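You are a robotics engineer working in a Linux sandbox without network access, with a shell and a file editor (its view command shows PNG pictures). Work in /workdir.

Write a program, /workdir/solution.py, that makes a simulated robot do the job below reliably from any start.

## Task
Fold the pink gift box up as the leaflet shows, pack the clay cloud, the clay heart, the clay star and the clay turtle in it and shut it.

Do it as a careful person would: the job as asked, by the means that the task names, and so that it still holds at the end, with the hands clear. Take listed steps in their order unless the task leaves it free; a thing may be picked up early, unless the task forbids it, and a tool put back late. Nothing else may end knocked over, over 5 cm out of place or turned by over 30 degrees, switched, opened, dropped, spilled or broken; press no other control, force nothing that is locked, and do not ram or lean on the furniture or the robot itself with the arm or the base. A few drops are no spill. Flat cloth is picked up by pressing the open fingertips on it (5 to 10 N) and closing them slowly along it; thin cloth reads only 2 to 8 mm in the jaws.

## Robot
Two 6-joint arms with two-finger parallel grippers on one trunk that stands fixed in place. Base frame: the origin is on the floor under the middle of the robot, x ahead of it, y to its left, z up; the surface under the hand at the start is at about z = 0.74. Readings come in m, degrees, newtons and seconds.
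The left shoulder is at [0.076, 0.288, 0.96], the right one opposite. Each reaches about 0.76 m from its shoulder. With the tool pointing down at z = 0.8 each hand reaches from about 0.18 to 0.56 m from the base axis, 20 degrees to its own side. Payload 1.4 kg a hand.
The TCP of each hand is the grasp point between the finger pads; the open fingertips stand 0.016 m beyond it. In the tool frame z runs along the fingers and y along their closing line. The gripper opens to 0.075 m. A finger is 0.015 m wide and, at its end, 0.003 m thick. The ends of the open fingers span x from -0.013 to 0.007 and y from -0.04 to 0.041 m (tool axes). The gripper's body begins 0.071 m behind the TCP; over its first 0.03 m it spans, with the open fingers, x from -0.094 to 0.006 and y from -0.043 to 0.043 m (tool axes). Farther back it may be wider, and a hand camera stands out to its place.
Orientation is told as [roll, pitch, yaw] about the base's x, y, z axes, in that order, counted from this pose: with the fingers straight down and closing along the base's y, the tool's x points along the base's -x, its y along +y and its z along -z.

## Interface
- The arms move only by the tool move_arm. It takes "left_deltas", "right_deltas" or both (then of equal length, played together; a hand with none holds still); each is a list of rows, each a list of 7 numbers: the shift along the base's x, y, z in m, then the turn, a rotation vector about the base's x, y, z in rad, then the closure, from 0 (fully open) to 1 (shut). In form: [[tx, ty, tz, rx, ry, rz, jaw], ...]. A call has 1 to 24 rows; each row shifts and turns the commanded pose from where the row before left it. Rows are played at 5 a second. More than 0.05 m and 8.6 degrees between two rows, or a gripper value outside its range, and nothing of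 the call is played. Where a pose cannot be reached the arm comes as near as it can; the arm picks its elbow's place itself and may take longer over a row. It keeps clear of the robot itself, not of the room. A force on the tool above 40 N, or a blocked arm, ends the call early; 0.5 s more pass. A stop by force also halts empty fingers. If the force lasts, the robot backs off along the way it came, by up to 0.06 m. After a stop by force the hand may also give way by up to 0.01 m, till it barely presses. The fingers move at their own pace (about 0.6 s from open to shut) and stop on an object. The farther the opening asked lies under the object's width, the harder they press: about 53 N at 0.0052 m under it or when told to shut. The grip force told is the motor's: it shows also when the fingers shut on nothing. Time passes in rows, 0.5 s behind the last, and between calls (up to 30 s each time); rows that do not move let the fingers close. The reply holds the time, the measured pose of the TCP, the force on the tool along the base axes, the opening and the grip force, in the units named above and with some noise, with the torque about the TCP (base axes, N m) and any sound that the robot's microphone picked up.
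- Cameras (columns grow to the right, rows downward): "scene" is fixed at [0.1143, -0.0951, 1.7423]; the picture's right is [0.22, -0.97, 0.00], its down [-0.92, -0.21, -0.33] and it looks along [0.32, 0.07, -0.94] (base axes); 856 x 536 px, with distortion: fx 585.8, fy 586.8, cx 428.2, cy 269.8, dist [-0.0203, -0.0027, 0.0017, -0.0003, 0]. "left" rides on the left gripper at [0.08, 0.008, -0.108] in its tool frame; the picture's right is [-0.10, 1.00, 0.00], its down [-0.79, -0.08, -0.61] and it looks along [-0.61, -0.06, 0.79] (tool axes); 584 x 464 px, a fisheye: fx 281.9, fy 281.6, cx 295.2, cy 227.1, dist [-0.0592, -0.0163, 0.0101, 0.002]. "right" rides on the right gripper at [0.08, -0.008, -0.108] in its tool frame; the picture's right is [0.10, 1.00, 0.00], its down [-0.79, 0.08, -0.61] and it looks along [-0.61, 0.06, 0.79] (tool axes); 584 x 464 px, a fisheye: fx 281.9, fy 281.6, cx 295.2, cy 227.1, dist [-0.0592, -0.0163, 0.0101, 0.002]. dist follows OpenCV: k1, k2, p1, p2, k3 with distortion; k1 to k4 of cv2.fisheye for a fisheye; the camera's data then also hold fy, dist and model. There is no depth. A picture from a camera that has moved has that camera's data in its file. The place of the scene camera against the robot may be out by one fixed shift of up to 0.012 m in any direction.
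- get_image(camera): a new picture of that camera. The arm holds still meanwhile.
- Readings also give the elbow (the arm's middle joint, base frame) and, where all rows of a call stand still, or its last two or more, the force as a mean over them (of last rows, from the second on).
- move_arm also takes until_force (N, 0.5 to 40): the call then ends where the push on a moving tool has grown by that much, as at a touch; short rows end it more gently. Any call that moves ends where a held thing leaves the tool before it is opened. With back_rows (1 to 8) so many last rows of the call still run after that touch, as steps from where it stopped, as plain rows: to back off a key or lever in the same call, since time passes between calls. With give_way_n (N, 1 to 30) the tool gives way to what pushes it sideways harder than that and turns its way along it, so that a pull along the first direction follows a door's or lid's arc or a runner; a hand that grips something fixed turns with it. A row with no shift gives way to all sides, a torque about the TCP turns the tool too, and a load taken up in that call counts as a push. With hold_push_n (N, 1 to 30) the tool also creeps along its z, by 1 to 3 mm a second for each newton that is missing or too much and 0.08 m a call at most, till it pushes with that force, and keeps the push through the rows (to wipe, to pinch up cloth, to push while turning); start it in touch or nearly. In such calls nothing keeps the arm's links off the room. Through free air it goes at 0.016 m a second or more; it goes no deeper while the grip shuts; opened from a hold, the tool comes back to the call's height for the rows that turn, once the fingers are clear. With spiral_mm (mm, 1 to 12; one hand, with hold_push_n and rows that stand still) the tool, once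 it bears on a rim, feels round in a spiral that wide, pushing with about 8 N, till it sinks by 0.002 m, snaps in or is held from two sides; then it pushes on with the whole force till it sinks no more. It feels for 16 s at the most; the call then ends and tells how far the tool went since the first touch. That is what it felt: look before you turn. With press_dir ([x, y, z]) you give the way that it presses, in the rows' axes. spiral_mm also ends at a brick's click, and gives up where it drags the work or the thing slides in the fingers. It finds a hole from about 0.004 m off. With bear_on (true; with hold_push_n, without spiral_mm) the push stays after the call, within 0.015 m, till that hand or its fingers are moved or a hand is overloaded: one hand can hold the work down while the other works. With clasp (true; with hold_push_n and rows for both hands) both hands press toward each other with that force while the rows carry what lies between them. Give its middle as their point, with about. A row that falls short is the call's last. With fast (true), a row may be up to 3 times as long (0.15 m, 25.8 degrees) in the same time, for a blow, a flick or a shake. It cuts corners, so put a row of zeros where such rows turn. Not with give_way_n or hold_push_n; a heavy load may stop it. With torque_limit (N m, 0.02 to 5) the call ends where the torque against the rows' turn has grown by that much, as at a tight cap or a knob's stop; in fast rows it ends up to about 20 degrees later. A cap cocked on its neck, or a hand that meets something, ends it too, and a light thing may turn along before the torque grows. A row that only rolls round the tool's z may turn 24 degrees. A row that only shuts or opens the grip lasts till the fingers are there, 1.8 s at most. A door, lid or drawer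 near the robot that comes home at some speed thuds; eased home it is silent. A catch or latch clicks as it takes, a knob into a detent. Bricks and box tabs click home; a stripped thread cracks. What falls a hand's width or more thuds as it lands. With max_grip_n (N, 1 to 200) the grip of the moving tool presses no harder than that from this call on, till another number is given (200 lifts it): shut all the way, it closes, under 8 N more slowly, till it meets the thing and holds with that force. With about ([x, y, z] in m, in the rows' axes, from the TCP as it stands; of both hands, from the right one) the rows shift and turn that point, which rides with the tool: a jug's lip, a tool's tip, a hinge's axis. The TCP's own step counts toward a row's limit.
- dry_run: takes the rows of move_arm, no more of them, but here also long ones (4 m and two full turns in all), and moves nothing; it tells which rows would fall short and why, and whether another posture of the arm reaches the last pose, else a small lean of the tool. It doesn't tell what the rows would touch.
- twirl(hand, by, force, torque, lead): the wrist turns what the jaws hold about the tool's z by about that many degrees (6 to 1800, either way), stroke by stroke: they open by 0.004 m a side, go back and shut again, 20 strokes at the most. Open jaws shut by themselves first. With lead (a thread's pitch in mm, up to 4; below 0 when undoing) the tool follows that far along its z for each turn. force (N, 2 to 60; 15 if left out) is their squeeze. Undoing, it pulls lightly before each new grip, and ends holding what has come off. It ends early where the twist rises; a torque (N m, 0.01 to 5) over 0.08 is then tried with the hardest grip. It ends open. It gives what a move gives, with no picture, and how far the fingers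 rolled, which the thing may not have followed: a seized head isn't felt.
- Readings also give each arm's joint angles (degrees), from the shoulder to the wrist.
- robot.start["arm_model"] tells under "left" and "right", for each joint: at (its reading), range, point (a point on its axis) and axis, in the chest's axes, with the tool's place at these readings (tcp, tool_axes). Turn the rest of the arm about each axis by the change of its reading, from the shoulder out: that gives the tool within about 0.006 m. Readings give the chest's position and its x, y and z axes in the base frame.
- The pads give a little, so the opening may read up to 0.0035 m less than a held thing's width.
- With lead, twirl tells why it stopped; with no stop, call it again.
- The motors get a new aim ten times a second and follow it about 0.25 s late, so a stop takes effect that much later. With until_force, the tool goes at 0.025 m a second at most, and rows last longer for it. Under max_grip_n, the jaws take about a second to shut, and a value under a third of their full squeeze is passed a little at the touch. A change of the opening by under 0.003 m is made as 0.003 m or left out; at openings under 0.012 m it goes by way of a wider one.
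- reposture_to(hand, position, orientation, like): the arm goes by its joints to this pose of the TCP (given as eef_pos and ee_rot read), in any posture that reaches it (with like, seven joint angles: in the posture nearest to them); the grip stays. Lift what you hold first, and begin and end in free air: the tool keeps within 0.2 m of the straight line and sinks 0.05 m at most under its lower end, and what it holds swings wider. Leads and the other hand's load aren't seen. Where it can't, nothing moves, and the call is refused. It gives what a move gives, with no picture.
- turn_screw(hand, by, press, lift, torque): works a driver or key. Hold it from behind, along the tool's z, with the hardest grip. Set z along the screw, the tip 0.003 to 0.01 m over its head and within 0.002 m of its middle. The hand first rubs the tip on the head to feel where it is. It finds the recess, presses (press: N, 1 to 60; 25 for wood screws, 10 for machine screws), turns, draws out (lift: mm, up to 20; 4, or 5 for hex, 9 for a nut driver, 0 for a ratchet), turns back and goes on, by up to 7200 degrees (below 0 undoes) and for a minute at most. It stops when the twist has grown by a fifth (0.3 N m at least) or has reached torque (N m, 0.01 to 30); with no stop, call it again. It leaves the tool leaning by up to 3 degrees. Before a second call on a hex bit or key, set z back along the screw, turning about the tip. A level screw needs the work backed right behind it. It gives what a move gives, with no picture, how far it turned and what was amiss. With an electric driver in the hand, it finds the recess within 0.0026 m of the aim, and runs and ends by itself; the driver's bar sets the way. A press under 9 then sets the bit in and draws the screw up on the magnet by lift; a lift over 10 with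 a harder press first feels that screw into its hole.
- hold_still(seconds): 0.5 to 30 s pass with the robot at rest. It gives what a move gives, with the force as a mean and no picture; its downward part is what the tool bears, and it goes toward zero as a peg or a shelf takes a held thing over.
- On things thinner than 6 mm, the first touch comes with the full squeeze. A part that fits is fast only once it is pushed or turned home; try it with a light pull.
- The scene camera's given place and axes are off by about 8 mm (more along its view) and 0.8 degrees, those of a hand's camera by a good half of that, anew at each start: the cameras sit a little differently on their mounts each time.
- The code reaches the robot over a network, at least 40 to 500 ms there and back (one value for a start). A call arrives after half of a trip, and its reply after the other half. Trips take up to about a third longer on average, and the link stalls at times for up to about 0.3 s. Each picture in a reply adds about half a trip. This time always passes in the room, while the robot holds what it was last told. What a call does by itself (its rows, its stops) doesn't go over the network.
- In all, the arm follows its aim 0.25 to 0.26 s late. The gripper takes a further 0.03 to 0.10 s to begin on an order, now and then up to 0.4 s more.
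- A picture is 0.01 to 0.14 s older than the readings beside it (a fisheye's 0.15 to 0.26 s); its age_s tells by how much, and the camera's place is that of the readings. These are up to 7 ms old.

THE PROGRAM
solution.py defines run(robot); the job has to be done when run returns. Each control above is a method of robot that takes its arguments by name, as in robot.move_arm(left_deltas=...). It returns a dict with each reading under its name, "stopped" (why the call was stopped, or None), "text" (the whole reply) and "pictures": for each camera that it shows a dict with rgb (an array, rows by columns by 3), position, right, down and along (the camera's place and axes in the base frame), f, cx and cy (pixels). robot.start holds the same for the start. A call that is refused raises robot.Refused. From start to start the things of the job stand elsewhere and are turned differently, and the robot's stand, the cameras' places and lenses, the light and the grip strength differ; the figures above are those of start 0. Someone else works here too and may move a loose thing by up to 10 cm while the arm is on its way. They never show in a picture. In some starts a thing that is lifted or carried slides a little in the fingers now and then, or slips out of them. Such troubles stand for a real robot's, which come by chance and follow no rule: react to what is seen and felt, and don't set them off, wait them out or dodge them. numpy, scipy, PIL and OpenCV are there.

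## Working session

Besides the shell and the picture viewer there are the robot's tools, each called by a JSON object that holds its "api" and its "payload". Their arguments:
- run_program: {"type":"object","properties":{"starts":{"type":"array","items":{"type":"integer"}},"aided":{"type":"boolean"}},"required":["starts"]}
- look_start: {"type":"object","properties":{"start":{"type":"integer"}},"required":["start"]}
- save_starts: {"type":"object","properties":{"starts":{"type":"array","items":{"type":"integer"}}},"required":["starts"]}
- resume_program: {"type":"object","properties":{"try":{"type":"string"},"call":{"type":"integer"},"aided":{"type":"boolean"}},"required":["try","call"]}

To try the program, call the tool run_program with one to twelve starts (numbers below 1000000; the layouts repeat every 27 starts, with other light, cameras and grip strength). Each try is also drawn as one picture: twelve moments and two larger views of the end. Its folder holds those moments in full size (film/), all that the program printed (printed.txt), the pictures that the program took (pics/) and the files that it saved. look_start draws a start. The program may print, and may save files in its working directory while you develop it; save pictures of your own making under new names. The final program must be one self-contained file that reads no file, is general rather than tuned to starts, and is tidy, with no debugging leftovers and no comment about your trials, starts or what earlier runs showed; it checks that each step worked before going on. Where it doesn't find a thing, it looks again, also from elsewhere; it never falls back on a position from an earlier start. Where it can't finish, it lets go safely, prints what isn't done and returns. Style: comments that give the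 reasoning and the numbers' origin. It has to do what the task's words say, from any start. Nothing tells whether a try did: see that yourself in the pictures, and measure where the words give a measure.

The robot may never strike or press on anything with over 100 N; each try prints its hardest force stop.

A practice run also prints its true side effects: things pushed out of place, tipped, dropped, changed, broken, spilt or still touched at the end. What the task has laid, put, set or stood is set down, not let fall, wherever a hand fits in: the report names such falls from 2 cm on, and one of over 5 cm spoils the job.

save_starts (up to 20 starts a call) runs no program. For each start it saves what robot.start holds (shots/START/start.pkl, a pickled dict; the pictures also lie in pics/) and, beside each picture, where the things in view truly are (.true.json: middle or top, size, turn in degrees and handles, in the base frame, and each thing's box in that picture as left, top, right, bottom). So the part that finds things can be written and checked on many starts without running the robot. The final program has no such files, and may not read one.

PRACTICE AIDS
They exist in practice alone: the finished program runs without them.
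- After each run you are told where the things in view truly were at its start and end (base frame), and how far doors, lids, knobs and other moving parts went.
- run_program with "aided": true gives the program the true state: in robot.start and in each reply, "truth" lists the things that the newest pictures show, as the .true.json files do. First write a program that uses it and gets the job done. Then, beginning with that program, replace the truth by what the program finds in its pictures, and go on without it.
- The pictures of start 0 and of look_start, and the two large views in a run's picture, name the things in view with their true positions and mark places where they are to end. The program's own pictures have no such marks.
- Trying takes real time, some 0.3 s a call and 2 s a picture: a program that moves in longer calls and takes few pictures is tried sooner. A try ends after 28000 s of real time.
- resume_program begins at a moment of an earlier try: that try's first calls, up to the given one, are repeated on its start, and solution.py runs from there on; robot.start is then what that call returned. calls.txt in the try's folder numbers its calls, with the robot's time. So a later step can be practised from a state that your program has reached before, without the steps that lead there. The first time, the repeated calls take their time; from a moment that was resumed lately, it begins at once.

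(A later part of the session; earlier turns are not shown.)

{"api": "run_program", "payload": {"starts": [0,1,2,4,5,8,9,13,14,16,19,20], "aided": true}}

```text
start 0: the program ran to its end; ended at 49 s after 31 calls; force stops 0; side effects: none; picture: runs/062_start0/film.png
truly, at the start (base frame, m): pink gift box middle [0.353, -0.079, 0.741], turned -87.0 degrees; clay cloud middle [0.467, 0.232, 0.749], turned -117.0 degrees; pink gift box inside top [0.354, -0.079, 0.743], turned -87.0 degrees; clay heart middle [0.505, 0.09, 0.749], turned -57.0 degrees; clay star middle [0.49, -0.348, 0.749], turned -131.0 degrees; clay turtle middle [0.666, -0.236, 0.749], turned 84.0 degrees; pink gift box left side middle [0.348, 0.023, 0.741], turned to -0.0 degrees (shut 90.0, open 0.0); pink gift box right side middle [0.357, -0.181, 0.741], turned to -0.0 degrees (shut 90.0, open 0.0); pink gift box right front ear middle [0.25, -0.186, 0.741], turned to -0.0 degrees (shut 90.0, open 0.0); pink gift box left front ear middle [0.241, 0.018, 0.741], turned to -0.0 degrees (shut 90.0, open 0.0); pink gift box left back ear middle [0.455, 0.028, 0.741], turned to 0.0 degrees (shut 90.0, open 0.0); pink gift box right back ear middle [0.464, -0.176, 0.741], turned to 0.0 degrees (shut 90.0, open 0.0); pink gift box front wall middle [0.245, -0.084, 0.741], turned to -0.0 degrees (shut 90.0, open 0.0); pink gift box wall top middle [0.217, -0.085, 0.741], turned to -0.0 degrees (shut 90.0, open 0.0); pink gift box inner wall middle [0.188, -0.087, 0.741], turned to 0.0 degrees (shut 90.0, open 0.0); pink gift box back wall middle [0.46, -0.074, 0.741], turned to -0.0 degrees (shut 90.0, open 0.0)
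truly, at the end (base frame, m): pink gift box middle [0.353, -0.079, 0.741], turned -87.0 degrees; clay cloud middle [0.467, 0.232, 0.749], turned -117.0 degrees; pink gift box inside top [0.354, -0.079, 0.743], turned -87.0 degrees; clay heart middle [0.505, 0.09, 0.749], turned -57.0 degrees; clay star middle [0.49, -0.348, 0.749], turned -131.0 degrees; clay turtle middle [0.666, -0.236, 0.749], turned 84.0 degrees; pink gift box left side middle [0.348, 0.023, 0.741], turned to -0.0 degrees (shut 90.0, open 0.0); pink gift box left back ear middle [0.455, 0.028, 0.741], turned to 0.0 degrees (shut 90.0, open 0.0); pink gift box left front ear middle [0.241, 0.018, 0.741], turned to -0.0 degrees (shut 90.0, open 0.0); pink gift box left lid wing middle [0.561, 0.022, 0.741], turned to 0.0 degrees (shut 90.0, open 0.0); pink gift box back wall middle [0.46, -0.074, 0.741], turned to -0.0 degrees (shut 90.0, open 0.0); pink gift box right front ear middle [0.25, -0.186, 0.741], turned to -0.0 degrees (shut 90.0, open 0.0); pink gift box front wall middle [0.245, -0.084, 0.741], turned to -0.0 degrees (shut 90.0, open 0.0); pink gift box right side middle [0.357, -0.181, 0.741], turned to -0.0 degrees (shut 90.0, open 0.0); pink gift box wall top middle [0.217, -0.085, 0.741], turned to -0.0 degrees (shut 90.0, open 0.0); pink gift box lid middle [0.562, -0.07, 0.741], turned to 0.0 degrees (shut 90.0, open 0.0)
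truly, parts that move: pink gift box left side turns from 90 (shut) to 0 (open) degrees: -0 at the start, -0 to -0 on the way, -0 at the end; pink gift box right side turns from 90 (shut) to 0 (open) degrees: -0 at the start, -0 to -0 on the way, -0 at the end; pink gift box right front ear turns from 90 (shut) to 0 (open) degrees: -0 at the start, -0 to -0 on the way, -0 at the end; pink gift box left front ear turns from 90 (shut) to 0 (open) degrees: -0 at the start, -0 to -0 on the way, -0 at the end; pink gift box left back ear turns from 90 (shut) to 0 (open) degrees: 0 at the start, 0 to 0 on the way, 0 at the end; pink gift box right back ear turns from 90 (shut) to 0 (open) degrees: 0 at the start, 0 to 0 on the way, 0 at the end; pink gift box front wall turns from 90 (shut) to 0 (open) degrees: -0 at the start, -0 to -0 on the way, -0 at the end; pink gift box wall top turns from 90 (shut) to 0 (open) degrees: -0 at the start, -0 to -0 on the way, -0 at the end
Trouble in finding the things: there is no room for the left hand
Trouble in finding the things: there is no room for the left hand
Trouble in finding the things: there is no room for the left hand
DEV STOP before finding the things

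start 1: the program ran to its end; ended at 54 s after 31 calls; force stops 0; side effects: none; picture: runs/062_start1/film.png
truly, at the start (base frame, m): pink gift box middle [0.334, -0.034, 0.741], turned -106.0 degrees; clay cloud middle [0.365, 0.286, 0.749], turned -68.0 degrees; pink gift box inside top [0.335, -0.034, 0.743], turned -106.0 degrees; clay heart middle [0.432, 0.156, 0.749], turned 53.0 degrees; clay star middle [0.586, -0.293, 0.749], turned 86.0 degrees; clay turtle middle [0.5, -0.25, 0.749], turned -169.0 degrees; pink gift box left front ear middle [0.257, 0.093, 0.741], turned to -0.0 degrees (shut 90.0, open 0.0); pink gift box front wall middle [0.23, -0.005, 0.741], turned to -0.0 degrees (shut 90.0, open 0.0); pink gift box wall top middle [0.202, 0.002, 0.741], turned to -0.0 degrees (shut 90.0, open 0.0); pink gift box left side middle [0.361, 0.064, 0.741], turned to -0.0 degrees (shut 90.0, open 0.0); pink gift box inner wall middle [0.175, 0.01, 0.741], turned to 0.0 degrees (shut 90.0, open 0.0); pink gift box right front ear middle [0.203, -0.104, 0.741], turned to -0.0 degrees (shut 90.0, open 0.0); pink gift box left back ear middle [0.464, 0.036, 0.741], turned to 0.0 degrees (shut 90.0, open 0.0); pink gift box right side middle [0.306, -0.132, 0.741], turned to -0.0 degrees (shut 90.0, open 0.0); pink gift box back wall middle [0.437, -0.063, 0.741], turned to -0.0 degrees (shut 90.0, open 0.0); pink gift box right back ear middle [0.409, -0.161, 0.741], turned to 0.0 degrees (shut 90.0, open 0.0)
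truly, at the end (base frame, m): pink gift box middle [0.334, -0.034, 0.741], turned -106.0 degrees; clay cloud middle [0.365, 0.286, 0.749], turned -68.0 degrees; pink gift box inside top [0.335, -0.034, 0.743], turned -106.0 degrees; clay heart middle [0.432, 0.156, 0.749], turned 53.0 degrees; clay star middle [0.586, -0.293, 0.749], turned 86.0 degrees; clay turtle middle [0.5, -0.25, 0.749], turned -169.0 degrees; pink gift box left side middle [0.361, 0.064, 0.741], turned to -0.0 degrees (shut 90.0, open 0.0); pink gift box left front ear middle [0.257, 0.093, 0.741], turned to -0.0 degrees (shut 90.0, open 0.0); pink gift box left back ear middle [0.464, 0.036, 0.741], turned to 0.0 degrees (shut 90.0, open 0.0); pink gift box front wall middle [0.23, -0.005, 0.741], turned to -0.0 degrees (shut 90.0, open 0.0); pink gift box back wall middle [0.437, -0.063, 0.741], turned to -0.0 degrees (shut 90.0, open 0.0); pink gift box wall top middle [0.202, 0.002, 0.741], turned to -0.0 degrees (shut 90.0, open 0.0); pink gift box inner wall middle [0.175, 0.01, 0.741], turned to 0.0 degrees (shut 90.0, open 0.0); pink gift box left lid wing middle [0.563, -0.003, 0.741], turned to 0.0 degrees (shut 90.0, open 0.0); pink gift box right side middle [0.306, -0.132, 0.741], turned to -0.0 degrees (shut 90.0, open 0.0); pink gift box lid middle [0.535, -0.09, 0.741], turned to 0.0 degrees (shut 90.0, open 0.0)
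truly, parts that move: pink gift box left front ear turns from 90 (shut) to 0 (open) degrees: -0 at the start, -0 to -0 on the way, -0 at the end; pink gift box front wall turns from 90 (shut) to 0 (open) degrees: -0 at the start, -0 to -0 on the way, -0 at the end; pink gift box wall top turns from 90 (shut) to 0 (open) degrees: -0 at the start, -0 to -0 on the way, -0 at the end; pink gift box left side turns from 90 (shut) to 0 (open) degrees: -0 at the start, -0 to -0 on the way, -0 at the end; pink gift box inner wall turns from 90 (shut) to 0 (open) degrees: 0 at the start, 0 to 0 on the way, 0 at the end; pink gift box right front ear turns from 90 (shut) to 0 (open) degrees: -0 at the start, -0 to -0 on the way, -0 at the end; pink gift box left back ear turns from 90 (shut) to 0 (open) degrees: 0 at the start, 0 to 0 on the way, 0 at the end; pink gift box right side turns from 90 (shut) to 0 (open) degrees: -0 at the start, -0 to -0 on the way, -0 at the end
Trouble in finding the things: there is no room for the left hand
Trouble in finding the things: there is no room for the left hand
Trouble in finding the things: there is no room for the left hand
DEV STOP before finding the things

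start 2: the program ran to its end; ended at 40 s after 31 calls; force stops 0; side effects: none; picture: runs/062_start2/film.png
truly, at the start (base frame, m): pink gift box middle [0.339, -0.055, 0.741], turned -101.0 degrees; clay cloud middle [0.514, 0.209, 0.749], turned 104.0 degrees; pink gift box inside top [0.341, -0.055, 0.743], turned -101.0 degrees; clay heart middle [0.359, 0.214, 0.749], turned -60.0 degrees; clay star middle [0.741, -0.218, 0.749], turned 155.0 degrees; clay turtle middle [0.514, -0.263, 0.749], turned -30.0 degrees; pink gift box right side middle [0.32, -0.155, 0.741], turned to -0.0 degrees (shut 90.0, open 0.0); pink gift box right back ear middle [0.425, -0.175, 0.741], turned to 0.0 degrees (shut 90.0, open 0.0); pink gift box right front ear middle [0.214, -0.134, 0.741], turned to -0.0 degrees (shut 90.0, open 0.0)
truly, at the end (base frame, m): pink gift box middle [0.339, -0.055, 0.741], turned -101.0 degrees; clay cloud middle [0.514, 0.209, 0.749], turned 104.0 degrees; pink gift box inside top [0.341, -0.055, 0.743], turned -101.0 degrees; clay heart middle [0.359, 0.214, 0.749], turned -60.0 degrees; clay star middle [0.741, -0.218, 0.749], turned 155.0 degrees; clay turtle middle [0.514, -0.263, 0.749], turned -30.0 degrees; pink gift box left side middle [0.359, 0.046, 0.741], turned to -0.0 degrees (shut 90.0, open 0.0); pink gift box left front ear middle [0.254, 0.066, 0.741], turned to -0.0 degrees (shut 90.0, open 0.0); pink gift box left back ear middle [0.464, 0.025, 0.741], turned to 0.0 degrees (shut 90.0, open 0.0); pink gift box front wall middle [0.234, -0.034, 0.741], turned to -0.0 degrees (shut 90.0, open 0.0); pink gift box back wall middle [0.445, -0.075, 0.741], turned to -0.0 degrees (shut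 90.0, open 0.0); pink gift box wall top middle [0.206, -0.028, 0.741], turned to -0.0 degrees (shut 90.0, open 0.0); pink gift box left lid wing middle [0.566, -0.006, 0.741], turned to 0.0 degrees (shut 90.0, open 0.0); pink gift box right side middle [0.32, -0.155, 0.741], turned to -0.0 degrees (shut 90.0, open 0.0); pink gift box inner wall middle [0.178, -0.023, 0.741], turned to 0.0 degrees (shut 90.0, open 0.0); pink gift box right front ear middle [0.214, -0.134, 0.741], turned to -0.0 degrees (shut 90.0, open 0.0)
truly, parts that move: pink gift box right side turns from 90 (shut) to 0 (open) degrees: -0 at the start, -0 to -0 on the way, -0 at the end; pink gift box right back ear turns from 90 (shut) to 0 (open) degrees: 0 at the start, 0 to 0 on the way, 0 at the end; pink gift box right front ear turns from 90 (shut) to 0 (open) degrees: -0 at the start, -0 to -0 on the way, -0 at the end; pink gift box left front ear turns from 90 (shut) to 0 (open) degrees: -0 at the start, -0 to -0 on the way, -0 at the end; pink gift box left side turns from 90 (shut) to 0 (open) degrees: -0 at the start, -0 to -0 on the way, -0 at the end; pink gift box inner wall turns from 90 (shut) to 0 (open) degrees: 0 at the start, 0 to 0 on the way, 0 at the end; pink gift box wall top turns from 90 (shut) to 0 (open) degrees: -0 at the start, -0 to -0 on the way, -0 at the end; pink gift box front wall turns from 90 (shut) to 0 (open) degrees: -0 at the start, -0 to -0 on the way, -0 at the end
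Trouble in finding the things: there is no room for the left hand
Trouble in finding the things: there is no room for the left hand
Trouble in finding the things: there is no room for the left hand
DEV STOP before finding the things

start 4: the program ran to its end; ended at 45 s after 31 calls; force stops 0; side effects: none; picture: runs/062_start4/film.png
truly, at the start (base frame, m): pink gift box middle [0.302, 0.079, 0.741], turned -102.0 degrees; clay cloud middle [0.352, 0.308, 0.749], turned -136.0 degrees; pink gift box inside top [0.303, 0.079, 0.743], turned -102.0 degrees; clay heart middle [0.331, 0.42, 0.749], turned -89.0 degrees; clay star middle [0.572, -0.137, 0.749], turned 153.0 degrees; clay turtle middle [0.294, -0.099, 0.749], turned -35.0 degrees; pink gift box left front ear middle [0.217, 0.201, 0.741], turned to -0.0 degrees (shut 90.0, open 0.0); pink gift box left side middle [0.322, 0.179, 0.741], turned to -0.0 degrees (shut 90.0, open 0.0); pink gift box left back ear middle [0.427, 0.158, 0.741], turned to 0.0 degrees (shut 90.0, open 0.0); pink gift box front wall middle [0.197, 0.101, 0.741], turned to -0.0 degrees (shut 90.0, open 0.0); pink gift box wall top middle [0.168, 0.107, 0.741], turned to -0.0 degrees (shut 90.0, open 0.0); pink gift box inner wall middle [0.14, 0.112, 0.741], turned to -0.0 degrees (shut 90.0, open 0.0); pink gift box back wall middle [0.407, 0.058, 0.741], turned to -0.0 degrees (shut 90.0, open 0.0); box leaflet middle [0.595, 0.403, 0.873], turned -106.0 degrees; pink gift box left lid wing middle [0.528, 0.127, 0.741], turned to 0.0 degrees (shut 90.0, open 0.0); pink gift box right front ear middle [0.176, 0.001, 0.741], turned to -0.0 degrees (shut 90.0, open 0.0)
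truly, at the end (base frame, m): pink gift box middle [0.302, 0.079, 0.741], turned -102.0 degrees; clay cloud middle [0.352, 0.308, 0.749], turned -136.0 degrees; pink gift box inside top [0.303, 0.079, 0.743], turned -102.0 degrees; clay heart middle [0.331, 0.42, 0.749], turned -89.0 degrees; clay star middle [0.572, -0.137, 0.749], turned 153.0 degrees; clay turtle middle [0.294, -0.099, 0.749], turned -35.0 degrees; pink gift box left back ear middle [0.427, 0.158, 0.741], turned to 0.0 degrees (shut 90.0, open 0.0); pink gift box left side middle [0.322, 0.179, 0.741], turned to -0.0 degrees (shut 90.0, open 0.0); pink gift box back wall middle [0.407, 0.058, 0.741], turned to -0.0 degrees (shut 90.0, open 0.0); pink gift box left lid wing middle [0.528, 0.127, 0.741], turned to 0.0 degrees (shut 90.0, open 0.0); pink gift box lid middle [0.507, 0.038, 0.741], turned to 0.0 degrees (shut 90.0, open 0.0); pink gift box left front ear middle [0.217, 0.201, 0.741], turned to -0.0 degrees (shut 90.0, open 0.0); pink gift box right back ear middle [0.386, -0.042, 0.741], turned to 0.0 degrees (shut 90.0, open 0.0); pink gift box right side middle [0.281, -0.021, 0.741], turned to -0.0 degrees (shut 90.0, open 0.0); pink gift box front wall middle [0.197, 0.101, 0.741], turned to -0.0 degrees (shut 90.0, open 0.0); pink gift box wall top middle [0.168, 0.107, 0.741], turned to -0.0 degrees (shut 90.0, open 0.0)
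truly, parts that move: pink gift box left front ear turns from 90 (shut) to 0 (open) degrees: -0 at the start, -0 to -0 on the way, -0 at the end; pink gift box left side turns from 90 (shut) to 0 (open) degrees: -0 at the start, -0 to -0 on the way, -0 at the end; pink gift box left back ear turns from 90 (shut) to 0 (open) degrees: 0 at the start, 0 to 0 on the way, 0 at the end; pink gift box front wall turns from 90 (shut) to 0 (open) degrees: -0 at the start, -0 to -0 on the way, -0 at the end; pink gift box wall top turns from 90 (shut) to 0 (open) degrees: -0 at the start, -0 to -0 on the way, -0 at the end; pink gift box inner wall turns from 90 (shut) to 0 (open) degrees: -0 at the start, -0 to -0 on the way, -0 at the end; pink gift box back wall turns from 90 (shut) to 0 (open) degrees: -0 at the start, -0 to -0 on the way, -0 at the end; pink gift box left lid wing turns from 90 (shut) to 0 (open) degrees: 0 at the start, 0 to 0 on the way, 0 at the end
Trouble in finding the things: there is no room for the left hand
Trouble in finding the things: there is no room for the left hand
Trouble in finding the things: there is no room for the left hand
DEV STOP before finding the things

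start 5: the program ran to its end; ended at 44 s after 31 calls; force stops 0; side effects: none; picture: runs/062_start5/film.png
truly, at the start (base frame, m): pink gift box middle [0.371, 0.045, 0.741], turned -103.0 degrees; clay cloud middle [0.484, 0.327, 0.749], turned 79.0 degrees; pink gift box inside top [0.373, 0.045, 0.743], turned -103.0 degrees; clay heart middle [0.391, 0.229, 0.749], turned -161.0 degrees; clay star middle [0.471, -0.209, 0.749], turned 44.0 degrees; clay turtle middle [0.549, -0.179, 0.749], turned 47.0 degrees; pink gift box right side middle [0.347, -0.054, 0.741], turned to -0.0 degrees (shut 90.0, open 0.0); pink gift box left side middle [0.394, 0.144, 0.741], turned to -0.0 degrees (shut 90.0, open 0.0); pink gift box left front ear middle [0.29, 0.169, 0.741], turned to -0.0 degrees (shut 90.0, open 0.0); pink gift box right front ear middle [0.243, -0.029, 0.741], turned to -0.0 degrees (shut 90.0, open 0.0); pink gift box right back ear middle [0.451, -0.079, 0.741], turned to 0.0 degrees (shut 90.0, open 0.0); pink gift box front wall middle [0.267, 0.07, 0.741], turned to -0.0 degrees (shut 90.0, open 0.0); pink gift box wall top middle [0.238, 0.076, 0.741], turned to -0.0 degrees (shut 90.0, open 0.0); pink gift box left back ear middle [0.498, 0.12, 0.741], turned to 0.0 degrees (shut 90.0, open 0.0); pink gift box inner wall middle [0.211, 0.083, 0.741], turned to 0.0 degrees (shut 90.0, open 0.0); pink gift box back wall middle [0.475, 0.02, 0.741], turned to -0.0 degrees (shut 90.0, open 0.0)
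truly, at the end (base frame, m): pink gift box middle [0.371, 0.045, 0.741], turned -103.0 degrees; clay cloud middle [0.484, 0.327, 0.749], turned 79.0 degrees; pink gift box inside top [0.373, 0.045, 0.743], turned -103.0 degrees; clay heart middle [0.391, 0.229, 0.749], turned -161.0 degrees; clay star middle [0.471, -0.209, 0.749], turned 44.0 degrees; clay turtle middle [0.549, -0.179, 0.749], turned 47.0 degrees; pink gift box left side middle [0.394, 0.144, 0.741], turned to -0.0 degrees (shut 90.0, open 0.0); pink gift box left front ear middle [0.29, 0.169, 0.741], turned to -0.0 degrees (shut 90.0, open 0.0); pink gift box front wall middle [0.267, 0.07, 0.741], turned to -0.0 degrees (shut 90.0, open 0.0); pink gift box left back ear middle [0.498, 0.12, 0.741], turned to 0.0 degrees (shut 90.0, open 0.0); pink gift box wall top middle [0.238, 0.076, 0.741], turned to -0.0 degrees (shut 90.0, open 0.0); pink gift box back wall middle [0.475, 0.02, 0.741], turned to -0.0 degrees (shut 90.0, open 0.0); pink gift box inner wall middle [0.211, 0.083, 0.741], turned to 0.0 degrees (shut 90.0, open 0.0); pink gift box right side middle [0.347, -0.054, 0.741], turned to -0.0 degrees (shut 90.0, open 0.0); pink gift box right front ear middle [0.243, -0.029, 0.741], turned to -0.0 degrees (shut 90.0, open 0.0); pink gift box right back ear middle [0.451, -0.079, 0.741], turned to 0.0 degrees (shut 90.0, open 0.0)
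truly, parts that move: pink gift box right side turns from 90 (shut) to 0 (open) degrees: -0 at the start, -0 to -0 on the way, -0 at the end; pink gift box left side turns from 90 (shut) to 0 (open) degrees: -0 at the start, -0 to -0 on the way, -0 at the end; pink gift box left front ear turns from 90 (shut) to 0 (open) degrees: -0 at the start, -0 to -0 on the way, -0 at the end; pink gift box right front ear turns from 90 (shut) to 0 (open) degrees: -0 at the start, -0 to -0 on the way, -0 at the end; pink gift box right back ear turns from 90 (shut) to 0 (open) degrees: 0 at the start, 0 to 0 on the way, 0 at the end; pink gift box front wall turns from 90 (shut) to 0 (open) degrees: -0 at the start, -0 to -0 on the way, -0 at the end; pink gift box wall top turns from 90 (shut) to 0 (open) degrees: -0 at the start, -0 to -0 on the way, -0 at the end; pink gift box left back ear turns from 90 (shut) to 0 (open) degrees: 0 at the start, 0 to 0 on the way, 0 at the end
Trouble in finding the things: there is no room for the left hand
Trouble in finding the things: there is no room for the left hand
Trouble in finding the things: there is no room for the left hand
DEV STOP before finding the things

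start 8: the program ran to its end; ended at 39 s after 31 calls; force stops 0; side effects: none; picture: runs/062_start8/film.png
truly, at the start (base frame, m): pink gift box middle [0.397, 0.055, 0.741], turned -116.0 degrees; clay cloud middle [0.445, 0.261, 0.749], turned -111.0 degrees; pink gift box inside top [0.399, 0.054, 0.743], turned -116.0 degrees; clay heart middle [0.334, 0.28, 0.749], turned -35.0 degrees; clay star middle [0.606, -0.211, 0.749], turned 177.0 degrees; clay turtle middle [0.757, -0.126, 0.749], turned 41.0 degrees; pink gift box left front ear middle [0.344, 0.193, 0.741], turned to -0.0 degrees (shut 90.0, open 0.0); pink gift box wall top middle [0.274, 0.113, 0.741], turned to -0.0 degrees (shut 90.0, open 0.0); pink gift box front wall middle [0.3, 0.101, 0.741], turned to -0.0 degrees (shut 90.0, open 0.0); pink gift box inner wall middle [0.248, 0.126, 0.741], turned to 0.0 degrees (shut 90.0, open 0.0); pink gift box left side middle [0.441, 0.147, 0.741], turned to -0.0 degrees (shut 90.0, open 0.0); pink gift box right front ear middle [0.256, 0.009, 0.741], turned to -0.0 degrees (shut 90.0, open 0.0); pink gift box left back ear middle [0.537, 0.101, 0.741], turned to 0.0 degrees (shut 90.0, open 0.0); pink gift box right side middle [0.353, -0.037, 0.741], turned to -0.0 degrees (shut 90.0, open 0.0); pink gift box back wall middle [0.494, 0.008, 0.741], turned to -0.0 degrees (shut 90.0, open 0.0); pink gift box right back ear middle [0.449, -0.083, 0.741], turned to 0.0 degrees (shut 90.0, open 0.0)
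truly, at the end (base frame, m): pink gift box middle [0.397, 0.055, 0.741], turned -116.0 degrees; clay cloud middle [0.445, 0.261, 0.749], turned -111.0 degrees; pink gift box inside top [0.399, 0.054, 0.743], turned -116.0 degrees; clay heart middle [0.334, 0.28, 0.749], turned -35.0 degrees; clay star middle [0.606, -0.211, 0.749], turned 177.0 degrees; clay turtle middle [0.757, -0.126, 0.749], turned 41.0 degrees; pink gift box left side middle [0.441, 0.147, 0.741], turned to -0.0 degrees (shut 90.0, open 0.0); pink gift box left front ear middle [0.344, 0.193, 0.741], turned to -0.0 degrees (shut 90.0, open 0.0); pink gift box front wall middle [0.3, 0.101, 0.741], turned to -0.0 degrees (shut 90.0, open 0.0); pink gift box wall top middle [0.274, 0.113, 0.741], turned to -0.0 degrees (shut 90.0, open 0.0); pink gift box inner wall middle [0.248, 0.126, 0.741], turned to 0.0 degrees (shut 90.0, open 0.0); pink gift box left back ear middle [0.537, 0.101, 0.741], turned to 0.0 degrees (shut 90.0, open 0.0); pink gift box back wall middle [0.494, 0.008, 0.741], turned to -0.0 degrees (shut 90.0, open 0.0); pink gift box right side middle [0.353, -0.037, 0.741], turned to -0.0 degrees (shut 90.0, open 0.0); pink gift box right front ear middle [0.256, 0.009, 0.741], turned to -0.0 degrees (shut 90.0, open 0.0); pink gift box right back ear middle [0.449, -0.083, 0.741], turned to 0.0 degrees (shut 90.0, open 0.0)
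truly, parts that move: pink gift box left front ear turns from 90 (shut) to 0 (open) degrees: -0 at the start, -0 to -0 on the way, -0 at the end; pink gift box wall top turns from 90 (shut) to 0 (open) degrees: -0 at the start, -0 to -0 on the way, -0 at the end; pink gift box front wall turns from 90 (shut) to 0 (open) degrees: -0 at the start, -0 to -0 on the way, -0 at the end; pink gift box inner wall turns from 90 (shut) to 0 (open) degrees: 0 at the start, 0 to 0 on the way, 0 at the end; pink gift box left side turns from 90 (shut) to 0 (open) degrees: -0 at the start, -0 to -0 on the way, -0 at the end; pink gift box right front ear turns from 90 (shut) to 0 (open) degrees: -0 at the start, -0 to -0 on the way, -0 at the end; pink gift box left back ear turns from 90 (shut) to 0 (open) degrees: 0 at the start, 0 to 0 on the way, 0 at the end; pink gift box right side turns from 90 (shut) to 0 (open) degrees: -0 at the start, -0 to -0 on the way, -0 at the end
Trouble in finding the things: there is no room for the left hand
Trouble in finding the things: there is no room for the left hand
Trouble in finding the things: there is no room for the left hand
DEV STOP before finding the things

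start 9: the program ran to its end; ended at 48 s after 31 calls; force stops 0; side effects: none; picture: runs/062_start9/film.png
truly, at the start (base frame, m): pink gift box middle [0.364, -0.062, 0.741], turned -93.0 degrees; clay cloud middle [0.415, 0.217, 0.749], turned 173.0 degrees; pink gift box inside top [0.365, -0.062, 0.743], turned -93.0 degrees; clay heart middle [0.53, 0.111, 0.749], turned 108.0 degrees; clay star middle [0.685, -0.208, 0.749], turned 128.0 degrees; clay turtle middle [0.528, -0.243, 0.749], turned 2.0 degrees; pink gift box right side middle [0.358, -0.164, 0.741], turned to -0.0 degrees (shut 90.0, open 0.0); pink gift box right front ear middle [0.25, -0.157, 0.741], turned to -0.0 degrees (shut 90.0, open 0.0); pink gift box right back ear middle [0.464, -0.17, 0.741], turned to 0.0 degrees (shut 90.0, open 0.0); pink gift box left front ear middle [0.263, 0.047, 0.741], turned to -0.0 degrees (shut 90.0, open 0.0); pink gift box front wall middle [0.257, -0.055, 0.741], turned to -0.0 degrees (shut 90.0, open 0.0); pink gift box left side middle [0.37, 0.04, 0.741], turned to -0.0 degrees (shut 90.0, open 0.0); pink gift box wall top middle [0.228, -0.054, 0.741], turned to -0.0 degrees (shut 90.0, open 0.0); pink gift box back wall middle [0.471, -0.068, 0.741], turned to -0.0 degrees (shut 90.0, open 0.0); pink gift box inner wall middle [0.199, -0.052, 0.741], turned to 0.0 degrees (shut 90.0, open 0.0); pink gift box left back ear middle [0.476, 0.034, 0.741], turned to 0.0 degrees (shut 90.0, open 0.0)
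truly, at the end (base frame, m): pink gift box middle [0.364, -0.062, 0.741], turned -93.0 degrees; clay cloud middle [0.415, 0.217, 0.749], turned 173.0 degrees; pink gift box inside top [0.365, -0.062, 0.743], turned -93.0 degrees; clay heart middle [0.53, 0.111, 0.749], turned 108.0 degrees; clay star middle [0.685, -0.208, 0.749], turned 128.0 degrees; clay turtle middle [0.528, -0.243, 0.749], turned 2.0 degrees; pink gift box left side middle [0.37, 0.04, 0.741], turned to -0.0 degrees (shut 90.0, open 0.0); pink gift box left back ear middle [0.476, 0.034, 0.741], turned to 0.0 degrees (shut 90.0, open 0.0); pink gift box left front ear middle [0.263, 0.047, 0.741], turned to -0.0 degrees (shut 90.0, open 0.0); pink gift box back wall middle [0.471, -0.068, 0.741], turned to -0.0 degrees (shut 90.0, open 0.0); pink gift box front wall middle [0.257, -0.055, 0.741], turned to -0.0 degrees (shut 90.0, open 0.0); pink gift box left lid wing middle [0.581, 0.017, 0.741], turned to 0.0 degrees (shut 90.0, open 0.0); pink gift box wall top middle [0.228, -0.054, 0.741], turned to -0.0 degrees (shut 90.0, open 0.0); pink gift box right front ear middle [0.25, -0.157, 0.741], turned to -0.0 degrees (shut 90.0, open 0.0); pink gift box inner wall middle [0.199, -0.052, 0.741], turned to 0.0 degrees (shut 90.0, open 0.0); pink gift box right side middle [0.358, -0.164, 0.741], turned to -0.0 degrees (shut 90.0, open 0.0)
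truly, parts that move: pink gift box right side turns from 90 (shut) to 0 (open) degrees: -0 at the start, -0 to -0 on the way, -0 at the end; pink gift box right front ear turns from 90 (shut) to 0 (open) degrees: -0 at the start, -0 to -0 on the way, -0 at the end; pink gift box right back ear turns from 90 (shut) to 0 (open) degrees: 0 at the start, 0 to 0 on the way, 0 at the end; pink gift box left front ear turns from 90 (shut) to 0 (open) degrees: -0 at the start, -0 to -0 on the way, -0 at the end; pink gift box front wall turns from 90 (shut) to 0 (open) degrees: -0 at the start, -0 to -0 on the way, -0 at the end; pink gift box left side turns from 90 (shut) to 0 (open) degrees: -0 at the start, -0 to -0 on the way, -0 at the end; pink gift box wall top turns from 90 (shut) to 0 (open) degrees: -0 at the start, -0 to -0 on the way, -0 at the end; pink gift box back wall turns from 90 (shut) to 0 (open) degrees: -0 at the start, -0 to -0 on the way, -0 at the end
Trouble in finding the things: there is no room for the left hand
Trouble in finding the things: there is no room for the left hand
Trouble in finding the things: there is no room for the left hand
DEV STOP before finding the things

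start 13: the program ran to its end; ended at 47 s after 31 calls; force stops 0; side effects: none; picture: runs/062_start13/film.png
truly, at the start (base frame, m): pink gift box middle [0.378, -0.087, 0.741], turned -105.0 degrees; clay cloud middle [0.455, 0.301, 0.749], turned -113.0 degrees; pink gift box inside top [0.38, -0.088, 0.743], turned -105.0 degrees; clay heart middle [0.412, 0.19, 0.749], turned -172.0 degrees; clay star middle [0.486, -0.284, 0.749], turned 160.0 degrees; clay turtle middle [0.418, -0.284, 0.749], turned 179.0 degrees; pink gift box left front ear middle [0.3, 0.039, 0.741], turned to -0.0 degrees (shut 90.0, open 0.0); pink gift box right side middle [0.352, -0.186, 0.741], turned to -0.0 degrees (shut 90.0, open 0.0); pink gift box right front ear middle [0.248, -0.158, 0.741], turned to -0.0 degrees (shut 90.0, open 0.0); pink gift box inner wall middle [0.219, -0.045, 0.741], turned to 0.0 degrees (shut 90.0, open 0.0); pink gift box wall top middle [0.247, -0.052, 0.741], turned to -0.0 degrees (shut 90.0, open 0.0); pink gift box right back ear middle [0.455, -0.213, 0.741], turned to 0.0 degrees (shut 90.0, open 0.0); pink gift box front wall middle [0.274, -0.06, 0.741], turned to -0.0 degrees (shut 90.0, open 0.0); pink gift box left side middle [0.404, 0.012, 0.741], turned to -0.0 degrees (shut 90.0, open 0.0); pink gift box back wall middle [0.482, -0.115, 0.741], turned to -0.0 degrees (shut 90.0, open 0.0); pink gift box right lid wing middle [0.56, -0.23, 0.741], turned to 0.0 degrees (shut 90.0, open 0.0)
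truly, at the end (base frame, m): pink gift box middle [0.378, -0.087, 0.741], turned -105.0 degrees; clay cloud middle [0.455, 0.301, 0.749], turned -113.0 degrees; pink gift box inside top [0.38, -0.088, 0.743], turned -105.0 degrees; clay heart middle [0.412, 0.19, 0.749], turned -172.0 degrees; clay star middle [0.486, -0.284, 0.749], turned 160.0 degrees; clay turtle middle [0.418, -0.284, 0.749], turned 179.0 degrees; pink gift box left front ear middle [0.3, 0.039, 0.741], turned to -0.0 degrees (shut 90.0, open 0.0); pink gift box left side middle [0.404, 0.012, 0.741], turned to -0.0 degrees (shut 90.0, open 0.0); pink gift box left back ear middle [0.507, -0.016, 0.741], turned to 0.0 degrees (shut 90.0, open 0.0); pink gift box front wall middle [0.274, -0.06, 0.741], turned to -0.0 degrees (shut 90.0, open 0.0); pink gift box wall top middle [0.247, -0.052, 0.741], turned to -0.0 degrees (shut 90.0, open 0.0); pink gift box right front ear middle [0.248, -0.158, 0.741], turned to -0.0 degrees (shut 90.0, open 0.0); pink gift box inner wall middle [0.219, -0.045, 0.741], turned to 0.0 degrees (shut 90.0, open 0.0); pink gift box right side middle [0.352, -0.186, 0.741], turned to -0.0 degrees (shut 90.0, open 0.0); pink gift box back wall middle [0.482, -0.115, 0.741], turned to -0.0 degrees (shut 90.0, open 0.0); box leaflet middle [0.639, 0.324, 0.873], turned -99.0 degrees
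truly, parts that move: pink gift box left front ear turns from 90 (shut) to 0 (open) degrees: -0 at the start, -0 to -0 on the way, -0 at the end; pink gift box right side turns from 90 (shut) to 0 (open) degrees: -0 at the start, -0 to -0 on the way, -0 at the end; pink gift box right front ear turns from 90 (shut) to 0 (open) degrees: -0 at the start, -0 to -0 on the way, -0 at the end; pink gift box inner wall turns from 90 (shut) to 0 (open) degrees: 0 at the start, 0 to 0 on the way, 0 at the end; pink gift box wall top turns from 90 (shut) to 0 (open) degrees: -0 at the start, -0 to -0 on the way, -0 at the end; pink gift box right back ear turns from 90 (shut) to 0 (open) degrees: 0 at the start, 0 to 0 on the way, 0 at the end; pink gift box front wall turns from 90 (shut) to 0 (open) degrees: -0 at the start, -0 to -0 on the way, -0 at the end; pink gift box left side turns from 90 (shut) to 0 (open) degrees: -0 at the start, -0 to -0 on the way, -0 at the end
Trouble in finding the things: there is no room for the left hand
Trouble in finding the things: there is no room for the left hand
Trouble in finding the things: there is no room for the left hand
DEV STOP before finding the things

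start 14: the program ran to its end; ended at 43 s after 31 calls; force stops 0; side effects: none; picture: runs/062_start14/film.png
truly, at the start (base frame, m): pink gift box middle [0.396, -0.045, 0.741], turned -121.0 degrees; clay cloud middle [0.522, 0.106, 0.749], turned 26.0 degrees; pink gift box inside top [0.398, -0.046, 0.743], turned -121.0 degrees; clay heart middle [0.409, 0.23, 0.749], turned 1.0 degrees; clay star middle [0.632, -0.314, 0.749], turned 129.0 degrees; clay turtle middle [0.765, -0.162, 0.749], turned -39.0 degrees; pink gift box left front ear middle [0.357, 0.098, 0.741], turned to -0.0 degrees (shut 90.0, open 0.0); pink gift box right side middle [0.344, -0.132, 0.741], turned to -0.0 degrees (shut 90.0, open 0.0); pink gift box right front ear middle [0.252, -0.076, 0.741], turned to -0.0 degrees (shut 90.0, open 0.0); pink gift box inner wall middle [0.256, 0.04, 0.741], turned to 0.0 degrees (shut 90.0, open 0.0); pink gift box wall top middle [0.28, 0.026, 0.741], turned to -0.0 degrees (shut 90.0, open 0.0); pink gift box front wall middle [0.305, 0.011, 0.741], turned to -0.0 degrees (shut 90.0, open 0.0); pink gift box right back ear middle [0.435, -0.187, 0.741], turned to 0.0 degrees (shut 90.0, open 0.0); pink gift box left side middle [0.449, 0.042, 0.741], turned to -0.0 degrees (shut 90.0, open 0.0); pink gift box back wall middle [0.488, -0.101, 0.741], turned to -0.0 degrees (shut 90.0, open 0.0); pink gift box right lid wing middle [0.531, -0.234, 0.741], turned to 0.0 degrees (shut 90.0, open 0.0)
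truly, at the end (base frame, m): pink gift box middle [0.396, -0.045, 0.741], turned -121.0 degrees; clay cloud middle [0.522, 0.106, 0.749], turned 26.0 degrees; pink gift box inside top [0.398, -0.046, 0.743], turned -121.0 degrees; clay heart middle [0.409, 0.23, 0.749], turned 1.0 degrees; clay star middle [0.632, -0.314, 0.749], turned 129.0 degrees; clay turtle middle [0.765, -0.162, 0.749], turned -39.0 degrees; pink gift box left front ear middle [0.357, 0.098, 0.741], turned to -0.0 degrees (shut 90.0, open 0.0); pink gift box left side middle [0.449, 0.042, 0.741], turned to -0.0 degrees (shut 90.0, open 0.0); pink gift box front wall middle [0.305, 0.011, 0.741], turned to -0.0 degrees (shut 90.0, open 0.0); pink gift box wall top middle [0.28, 0.026, 0.741], turned to -0.0 degrees (shut 90.0, open 0.0); pink gift box inner wall middle [0.256, 0.04, 0.741], turned to 0.0 degrees (shut 90.0, open 0.0); pink gift box left back ear middle [0.541, -0.013, 0.741], turned to 0.0 degrees (shut 90.0, open 0.0); pink gift box right front ear middle [0.252, -0.076, 0.741], turned to -0.0 degrees (shut 90.0, open 0.0); pink gift box back wall middle [0.488, -0.101, 0.741], turned to -0.0 degrees (shut 90.0, open 0.0); pink gift box right side middle [0.344, -0.132, 0.741], turned to -0.0 degrees (shut 90.0, open 0.0); pink gift box right back ear middle [0.435, -0.187, 0.741], turned to 0.0 degrees (shut 90.0, open 0.0)
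truly, parts that move: pink gift box left front ear turns from 90 (shut) to 0 (open) degrees: -0 at the start, -0 to -0 on the way, -0 at the end; pink gift box right side turns from 90 (shut) to 0 (open) degrees: -0 at the start, -0 to -0 on the way, -0 at the end; pink gift box right front ear turns from 90 (shut) to 0 (open) degrees: -0 at the start, -0 to -0 on the way, -0 at the end; pink gift box inner wall turns from 90 (shut) to 0 (open) degrees: 0 at the start, 0 to 0 on the way, 0 at the end; pink gift box wall top turns from 90 (shut) to 0 (open) degrees: -0 at the start, -0 to -0 on the way, -0 at the end; pink gift box front wall turns from 90 (shut) to 0 (open) degrees: -0 at the start, -0 to -0 on the way, -0 at the end; pink gift box right back ear turns from 90 (shut) to 0 (open) degrees: 0 at the start, 0 to 0 on the way, 0 at the end; pink gift box left side turns from 90 (shut) to 0 (open) degrees: -0 at the start, -0 to -0 on the way, -0 at the end
Trouble in finding the things: there is no room for the left hand
Trouble in finding the things: there is no room for the left hand
Trouble in finding the things: there is no room for the left hand
DEV STOP before finding the things

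start 16: the program ran to its end; ended at 54 s after 31 calls; force stops 0; side effects: none; picture: runs/062_start16/film.png
truly, at the start (base frame, m): pink gift box middle [0.425, -0.007, 0.741], turned -93.0 degrees; clay cloud middle [0.34, 0.222, 0.749], turned -35.0 degrees; pink gift box inside top [0.427, -0.007, 0.743], turned -93.0 degrees; clay heart middle [0.467, 0.324, 0.749], turned -115.0 degrees; clay star middle [0.381, -0.269, 0.749], turned -31.0 degrees; clay turtle middle [0.458, -0.196, 0.749], turned -45.0 degrees; pink gift box right front ear middle [0.312, -0.103, 0.741], turned to -0.0 degrees (shut 90.0, open 0.0); pink gift box left front ear middle [0.323, 0.101, 0.741], turned to -0.0 degrees (shut 90.0, open 0.0); pink gift box right side middle [0.419, -0.109, 0.741], turned to -0.0 degrees (shut 90.0, open 0.0); pink gift box front wall middle [0.318, -0.001, 0.741], turned to -0.0 degrees (shut 90.0, open 0.0); pink gift box wall top middle [0.289, 0.001, 0.741], turned to -0.0 degrees (shut 90.0, open 0.0); pink gift box left side middle [0.431, 0.095, 0.741], turned to -0.0 degrees (shut 90.0, open 0.0); pink gift box inner wall middle [0.261, 0.002, 0.741], turned to 0.0 degrees (shut 90.0, open 0.0); pink gift box left back ear middle [0.537, 0.089, 0.741], turned to 0.0 degrees (shut 90.0, open 0.0); pink gift box right back ear middle [0.526, -0.115, 0.741], turned to 0.0 degrees (shut 90.0, open 0.0); pink gift box back wall middle [0.532, -0.013, 0.741], turned to -0.0 degrees (shut 90.0, open 0.0)
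truly, at the end (base frame, m): pink gift box middle [0.425, -0.007, 0.741], turned -93.0 degrees; clay cloud middle [0.34, 0.222, 0.749], turned -35.0 degrees; pink gift box inside top [0.427, -0.007, 0.743], turned -93.0 degrees; clay heart middle [0.467, 0.324, 0.749], turned -115.0 degrees; clay star middle [0.381, -0.269, 0.749], turned -31.0 degrees; clay turtle middle [0.458, -0.196, 0.749], turned -45.0 degrees; pink gift box left front ear middle [0.323, 0.101, 0.741], turned to -0.0 degrees (shut 90.0, open 0.0); pink gift box left side middle [0.431, 0.095, 0.741], turned to -0.0 degrees (shut 90.0, open 0.0); pink gift box front wall middle [0.318, -0.001, 0.741], turned to -0.0 degrees (shut 90.0, open 0.0); pink gift box wall top middle [0.289, 0.001, 0.741], turned to -0.0 degrees (shut 90.0, open 0.0); pink gift box left back ear middle [0.537, 0.089, 0.741], turned to 0.0 degrees (shut 90.0, open 0.0); pink gift box inner wall middle [0.261, 0.002, 0.741], turned to 0.0 degrees (shut 90.0, open 0.0); pink gift box back wall middle [0.532, -0.013, 0.741], turned to -0.0 degrees (shut 90.0, open 0.0); pink gift box right front ear middle [0.312, -0.103, 0.741], turned to -0.0 degrees (shut 90.0, open 0.0); pink gift box right side middle [0.419, -0.109, 0.741], turned to -0.0 degrees (shut 90.0, open 0.0); pink gift box left lid wing middle [0.642, 0.073, 0.741], turned to 0.0 degrees (shut 90.0, open 0.0)
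truly, parts that move: pink gift box right front ear turns from 90 (shut) to 0 (open) degrees: -0 at the start, -0 to -0 on the way, -0 at the end; pink gift box left front ear turns from 90 (shut) to 0 (open) degrees: -0 at the start, -0 to -0 on the way, -0 at the end; pink gift box right side turns from 90 (shut) to 0 (open) degrees: -0 at the start, -0 to -0 on the way, -0 at the end; pink gift box front wall turns from 90 (shut) to 0 (open) degrees: -0 at the start, -0 to -0 on the way, -0 at the end; pink gift box wall top turns from 90 (shut) to 0 (open) degrees: -0 at the start, -0 to -0 on the way, -0 at the end; pink gift box left side turns from 90 (shut) to 0 (open) degrees: -0 at the start, -0 to -0 on the way, -0 at the end; pink gift box inner wall turns from 90 (shut) to 0 (open) degrees: 0 at the start, 0 to 0 on the way, 0 at the end; pink gift box left back ear turns from 90 (shut) to 0 (open) degrees: 0 at the start, 0 to 0 on the way, 0 at the end
Trouble in finding the things: there is no room for the left hand
Trouble in finding the things: there is no room for the left hand
Trouble in finding the things: there is no room for the left hand
DEV STOP before finding the things

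start 19: the program ran to its end; ended at 53 s after 31 calls; force stops 0; side effects: none; picture: runs/062_start19/film.png
truly, at the start (base frame, m): pink gift box middle [0.35, 0.018, 0.741], turned -93.0 degrees; clay cloud middle [0.424, 0.207, 0.749], turned -146.0 degrees; pink gift box inside top [0.352, 0.018, 0.743], turned -93.0 degrees; clay heart middle [0.338, 0.32, 0.749], turned 172.0 degrees; clay star middle [0.479, -0.173, 0.749], turned -18.0 degrees; clay turtle middle [0.369, -0.171, 0.749], turned 141.0 degrees; pink gift box left side middle [0.356, 0.12, 0.741], turned to -0.0 degrees (shut 90.0, open 0.0); pink gift box left back ear middle [0.462, 0.114, 0.741], turned to 0.0 degrees (shut 90.0, open 0.0); pink gift box left front ear middle [0.249, 0.126, 0.741], turned to -0.0 degrees (shut 90.0, open 0.0); pink gift box back wall middle [0.457, 0.012, 0.741], turned to -0.0 degrees (shut 90.0, open 0.0); pink gift box front wall middle [0.243, 0.025, 0.741], turned to -0.0 degrees (shut 90.0, open 0.0); pink gift box wall top middle [0.214, 0.026, 0.741], turned to -0.0 degrees (shut 90.0, open 0.0); pink gift box left lid wing middle [0.567, 0.097, 0.741], turned to 0.0 degrees (shut 90.0, open 0.0); pink gift box inner wall middle [0.185, 0.028, 0.741], turned to 0.0 degrees (shut 90.0, open 0.0); pink gift box right side middle [0.344, -0.084, 0.741], turned to -0.0 degrees (shut 90.0, open 0.0); pink gift box lid middle [0.559, 0.006, 0.741], turned to 0.0 degrees (shut 90.0, open 0.0)
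truly, at the end (base frame, m): pink gift box middle [0.35, 0.018, 0.741], turned -93.0 degrees; clay cloud middle [0.424, 0.207, 0.749], turned -146.0 degrees; pink gift box inside top [0.352, 0.018, 0.743], turned -93.0 degrees; clay heart middle [0.338, 0.32, 0.749], turned 172.0 degrees; clay star middle [0.479, -0.173, 0.749], turned -18.0 degrees; clay turtle middle [0.369, -0.171, 0.749], turned 141.0 degrees; pink gift box left side middle [0.356, 0.12, 0.741], turned to -0.0 degrees (shut 90.0, open 0.0); pink gift box left back ear middle [0.462, 0.114, 0.741], turned to 0.0 degrees (shut 90.0, open 0.0); pink gift box left front ear middle [0.249, 0.126, 0.741], turned to -0.0 degrees (shut 90.0, open 0.0); pink gift box back wall middle [0.457, 0.012, 0.741], turned to -0.0 degrees (shut 90.0, open 0.0); pink gift box front wall middle [0.243, 0.025, 0.741], turned to -0.0 degrees (shut 90.0, open 0.0); pink gift box left lid wing middle [0.567, 0.097, 0.741], turned to 0.0 degrees (shut 90.0, open 0.0); pink gift box wall top middle [0.214, 0.026, 0.741], turned to -0.0 degrees (shut 90.0, open 0.0); pink gift box inner wall middle [0.185, 0.028, 0.741], turned to 0.0 degrees (shut 90.0, open 0.0); pink gift box lid middle [0.559, 0.006, 0.741], turned to 0.0 degrees (shut 90.0, open 0.0); pink gift box right side middle [0.344, -0.084, 0.741], turned to -0.0 degrees (shut 90.0, open 0.0)
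truly, parts that move: pink gift box left side turns from 90 (shut) to 0 (open) degrees: -0 at the start, -0 to -0 on the way, -0 at the end; pink gift box left back ear turns from 90 (shut) to 0 (open) degrees: 0 at the start, 0 to 0 on the way, 0 at the end; pink gift box left front ear turns from 90 (shut) to 0 (open) degrees: -0 at the start, -0 to -0 on the way, -0 at the end; pink gift box back wall turns from 90 (shut) to 0 (open) degrees: -0 at the start, -0 to -0 on the way, -0 at the end; pink gift box front wall turns from 90 (shut) to 0 (open) degrees: -0 at the start, -0 to -0 on the way, -0 at the end; pink gift box wall top turns from 90 (shut) to 0 (open) degrees: -0 at the start, -0 to -0 on the way, -0 at the end; pink gift box left lid wing turns from 90 (shut) to 0 (open) degrees: 0 at the start, 0 to 0 on the way, 0 at the end; pink gift box inner wall turns from 90 (shut) to 0 (open) degrees: 0 at the start, 0 to 0 on the way, 0 at the end
Trouble in finding the things: there is no room for the left hand
Trouble in finding the things: there is no room for the left hand
Trouble in finding the things: there is no room for the left hand
DEV STOP before finding the things

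start 20: the program ran to its end; ended at 48 s after 31 calls; force stops 0; side effects: none; picture: runs/062_start20/film.png
truly, at the start (base frame, m): pink gift box middle [0.406, -0.016, 0.741], turned -108.0 degrees; clay cloud middle [0.451, 0.248, 0.749], turned -105.0 degrees; pink gift box inside top [0.407, -0.017, 0.743], turned -108.0 degrees; clay heart middle [0.33, 0.183, 0.749], turned 16.0 degrees; clay star middle [0.488, -0.203, 0.749], turned -5.0 degrees; clay turtle middle [0.764, -0.178, 0.749], turned -144.0 degrees; pink gift box left front ear middle [0.334, 0.114, 0.741], turned to -0.0 degrees (shut 90.0, open 0.0)
truly, at the end (base frame, m): pink gift box middle [0.406, -0.016, 0.741], turned -108.0 degrees; clay cloud middle [0.451, 0.248, 0.749], turned -105.0 degrees; pink gift box inside top [0.407, -0.017, 0.743], turned -108.0 degrees; clay heart middle [0.33, 0.183, 0.749], turned 16.0 degrees; clay star middle [0.488, -0.203, 0.749], turned -5.0 degrees; clay turtle middle [0.764, -0.178, 0.749], turned -144.0 degrees; pink gift box left front ear middle [0.334, 0.114, 0.741], turned to -0.0 degrees (shut 90.0, open 0.0); pink gift box left side middle [0.437, 0.081, 0.741], turned to -0.0 degrees (shut 90.0, open 0.0); pink gift box front wall middle [0.304, 0.016, 0.741], turned to -0.0 degrees (shut 90.0, open 0.0); pink gift box wall top middle [0.276, 0.025, 0.741], turned to -0.0 degrees (shut 90.0, open 0.0); pink gift box inner wall middle [0.249, 0.034, 0.741], turned to 0.0 degrees (shut 90.0, open 0.0); pink gift box left back ear middle [0.539, 0.048, 0.741], turned to 0.0 degrees (shut 90.0, open 0.0); pink gift box back wall middle [0.508, -0.049, 0.741], turned to -0.0 degrees (shut 90.0, open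 0.0); pink gift box right front ear middle [0.272, -0.081, 0.741], turned to -0.0 degrees (shut 90.0, open 0.0); pink gift box right side middle [0.375, -0.114, 0.741], turned to -0.0 degrees (shut 90.0, open 0.0); pink gift box left lid wing middle [0.636, 0.006, 0.741], turned to 0.0 degrees (shut 90.0, open 0.0)
truly, parts that move: pink gift box left front ear turns from 90 (shut) to 0 (open) degrees: -0 at the start, -0 to -0 on the way, -0 at the end; pink gift box inner wall turns from 90 (shut) to 0 (open) degrees: 0 at the start, 0 to 0 on the way, 0 at the end; pink gift box wall top turns from 90 (shut) to 0 (open) degrees: -0 at the start, -0 to -0 on the way, -0 at the end; pink gift box left side turns from 90 (shut) to 0 (open) degrees: -0 at the start, -0 to -0 on the way, -0 at the end; pink gift box front wall turns from 90 (shut) to 0 (open) degrees: -0 at the start, -0 to -0 on the way, -0 at the end; pink gift box right front ear turns from 90 (shut) to 0 (open) degrees: -0 at the start, -0 to -0 on the way, -0 at the end; pink gift box right side turns from 90 (shut) to 0 (open) degrees: -0 at the start, -0 to -0 on the way, -0 at the end; pink gift box right back ear turns from 90 (shut) to 0 (open) degrees: 0 at the start, 0 to 0 on the way, 0 at the end
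Trouble in finding the things: there is no room for the left hand
Trouble in finding the things: there is no room for the left hand
Trouble in finding the things: there is no room for the left hand
DEV STOP before finding the things
```

```bash
cd /workdir; cat /tmp/kin_all.txt; ls runs | tail -13
```

```text
061_start5
062_start0
062_start1
062_start13
062_start14
062_start16
062_start19
062_start2
062_start20
062_start4
062_start5
062_start8
062_start9
```

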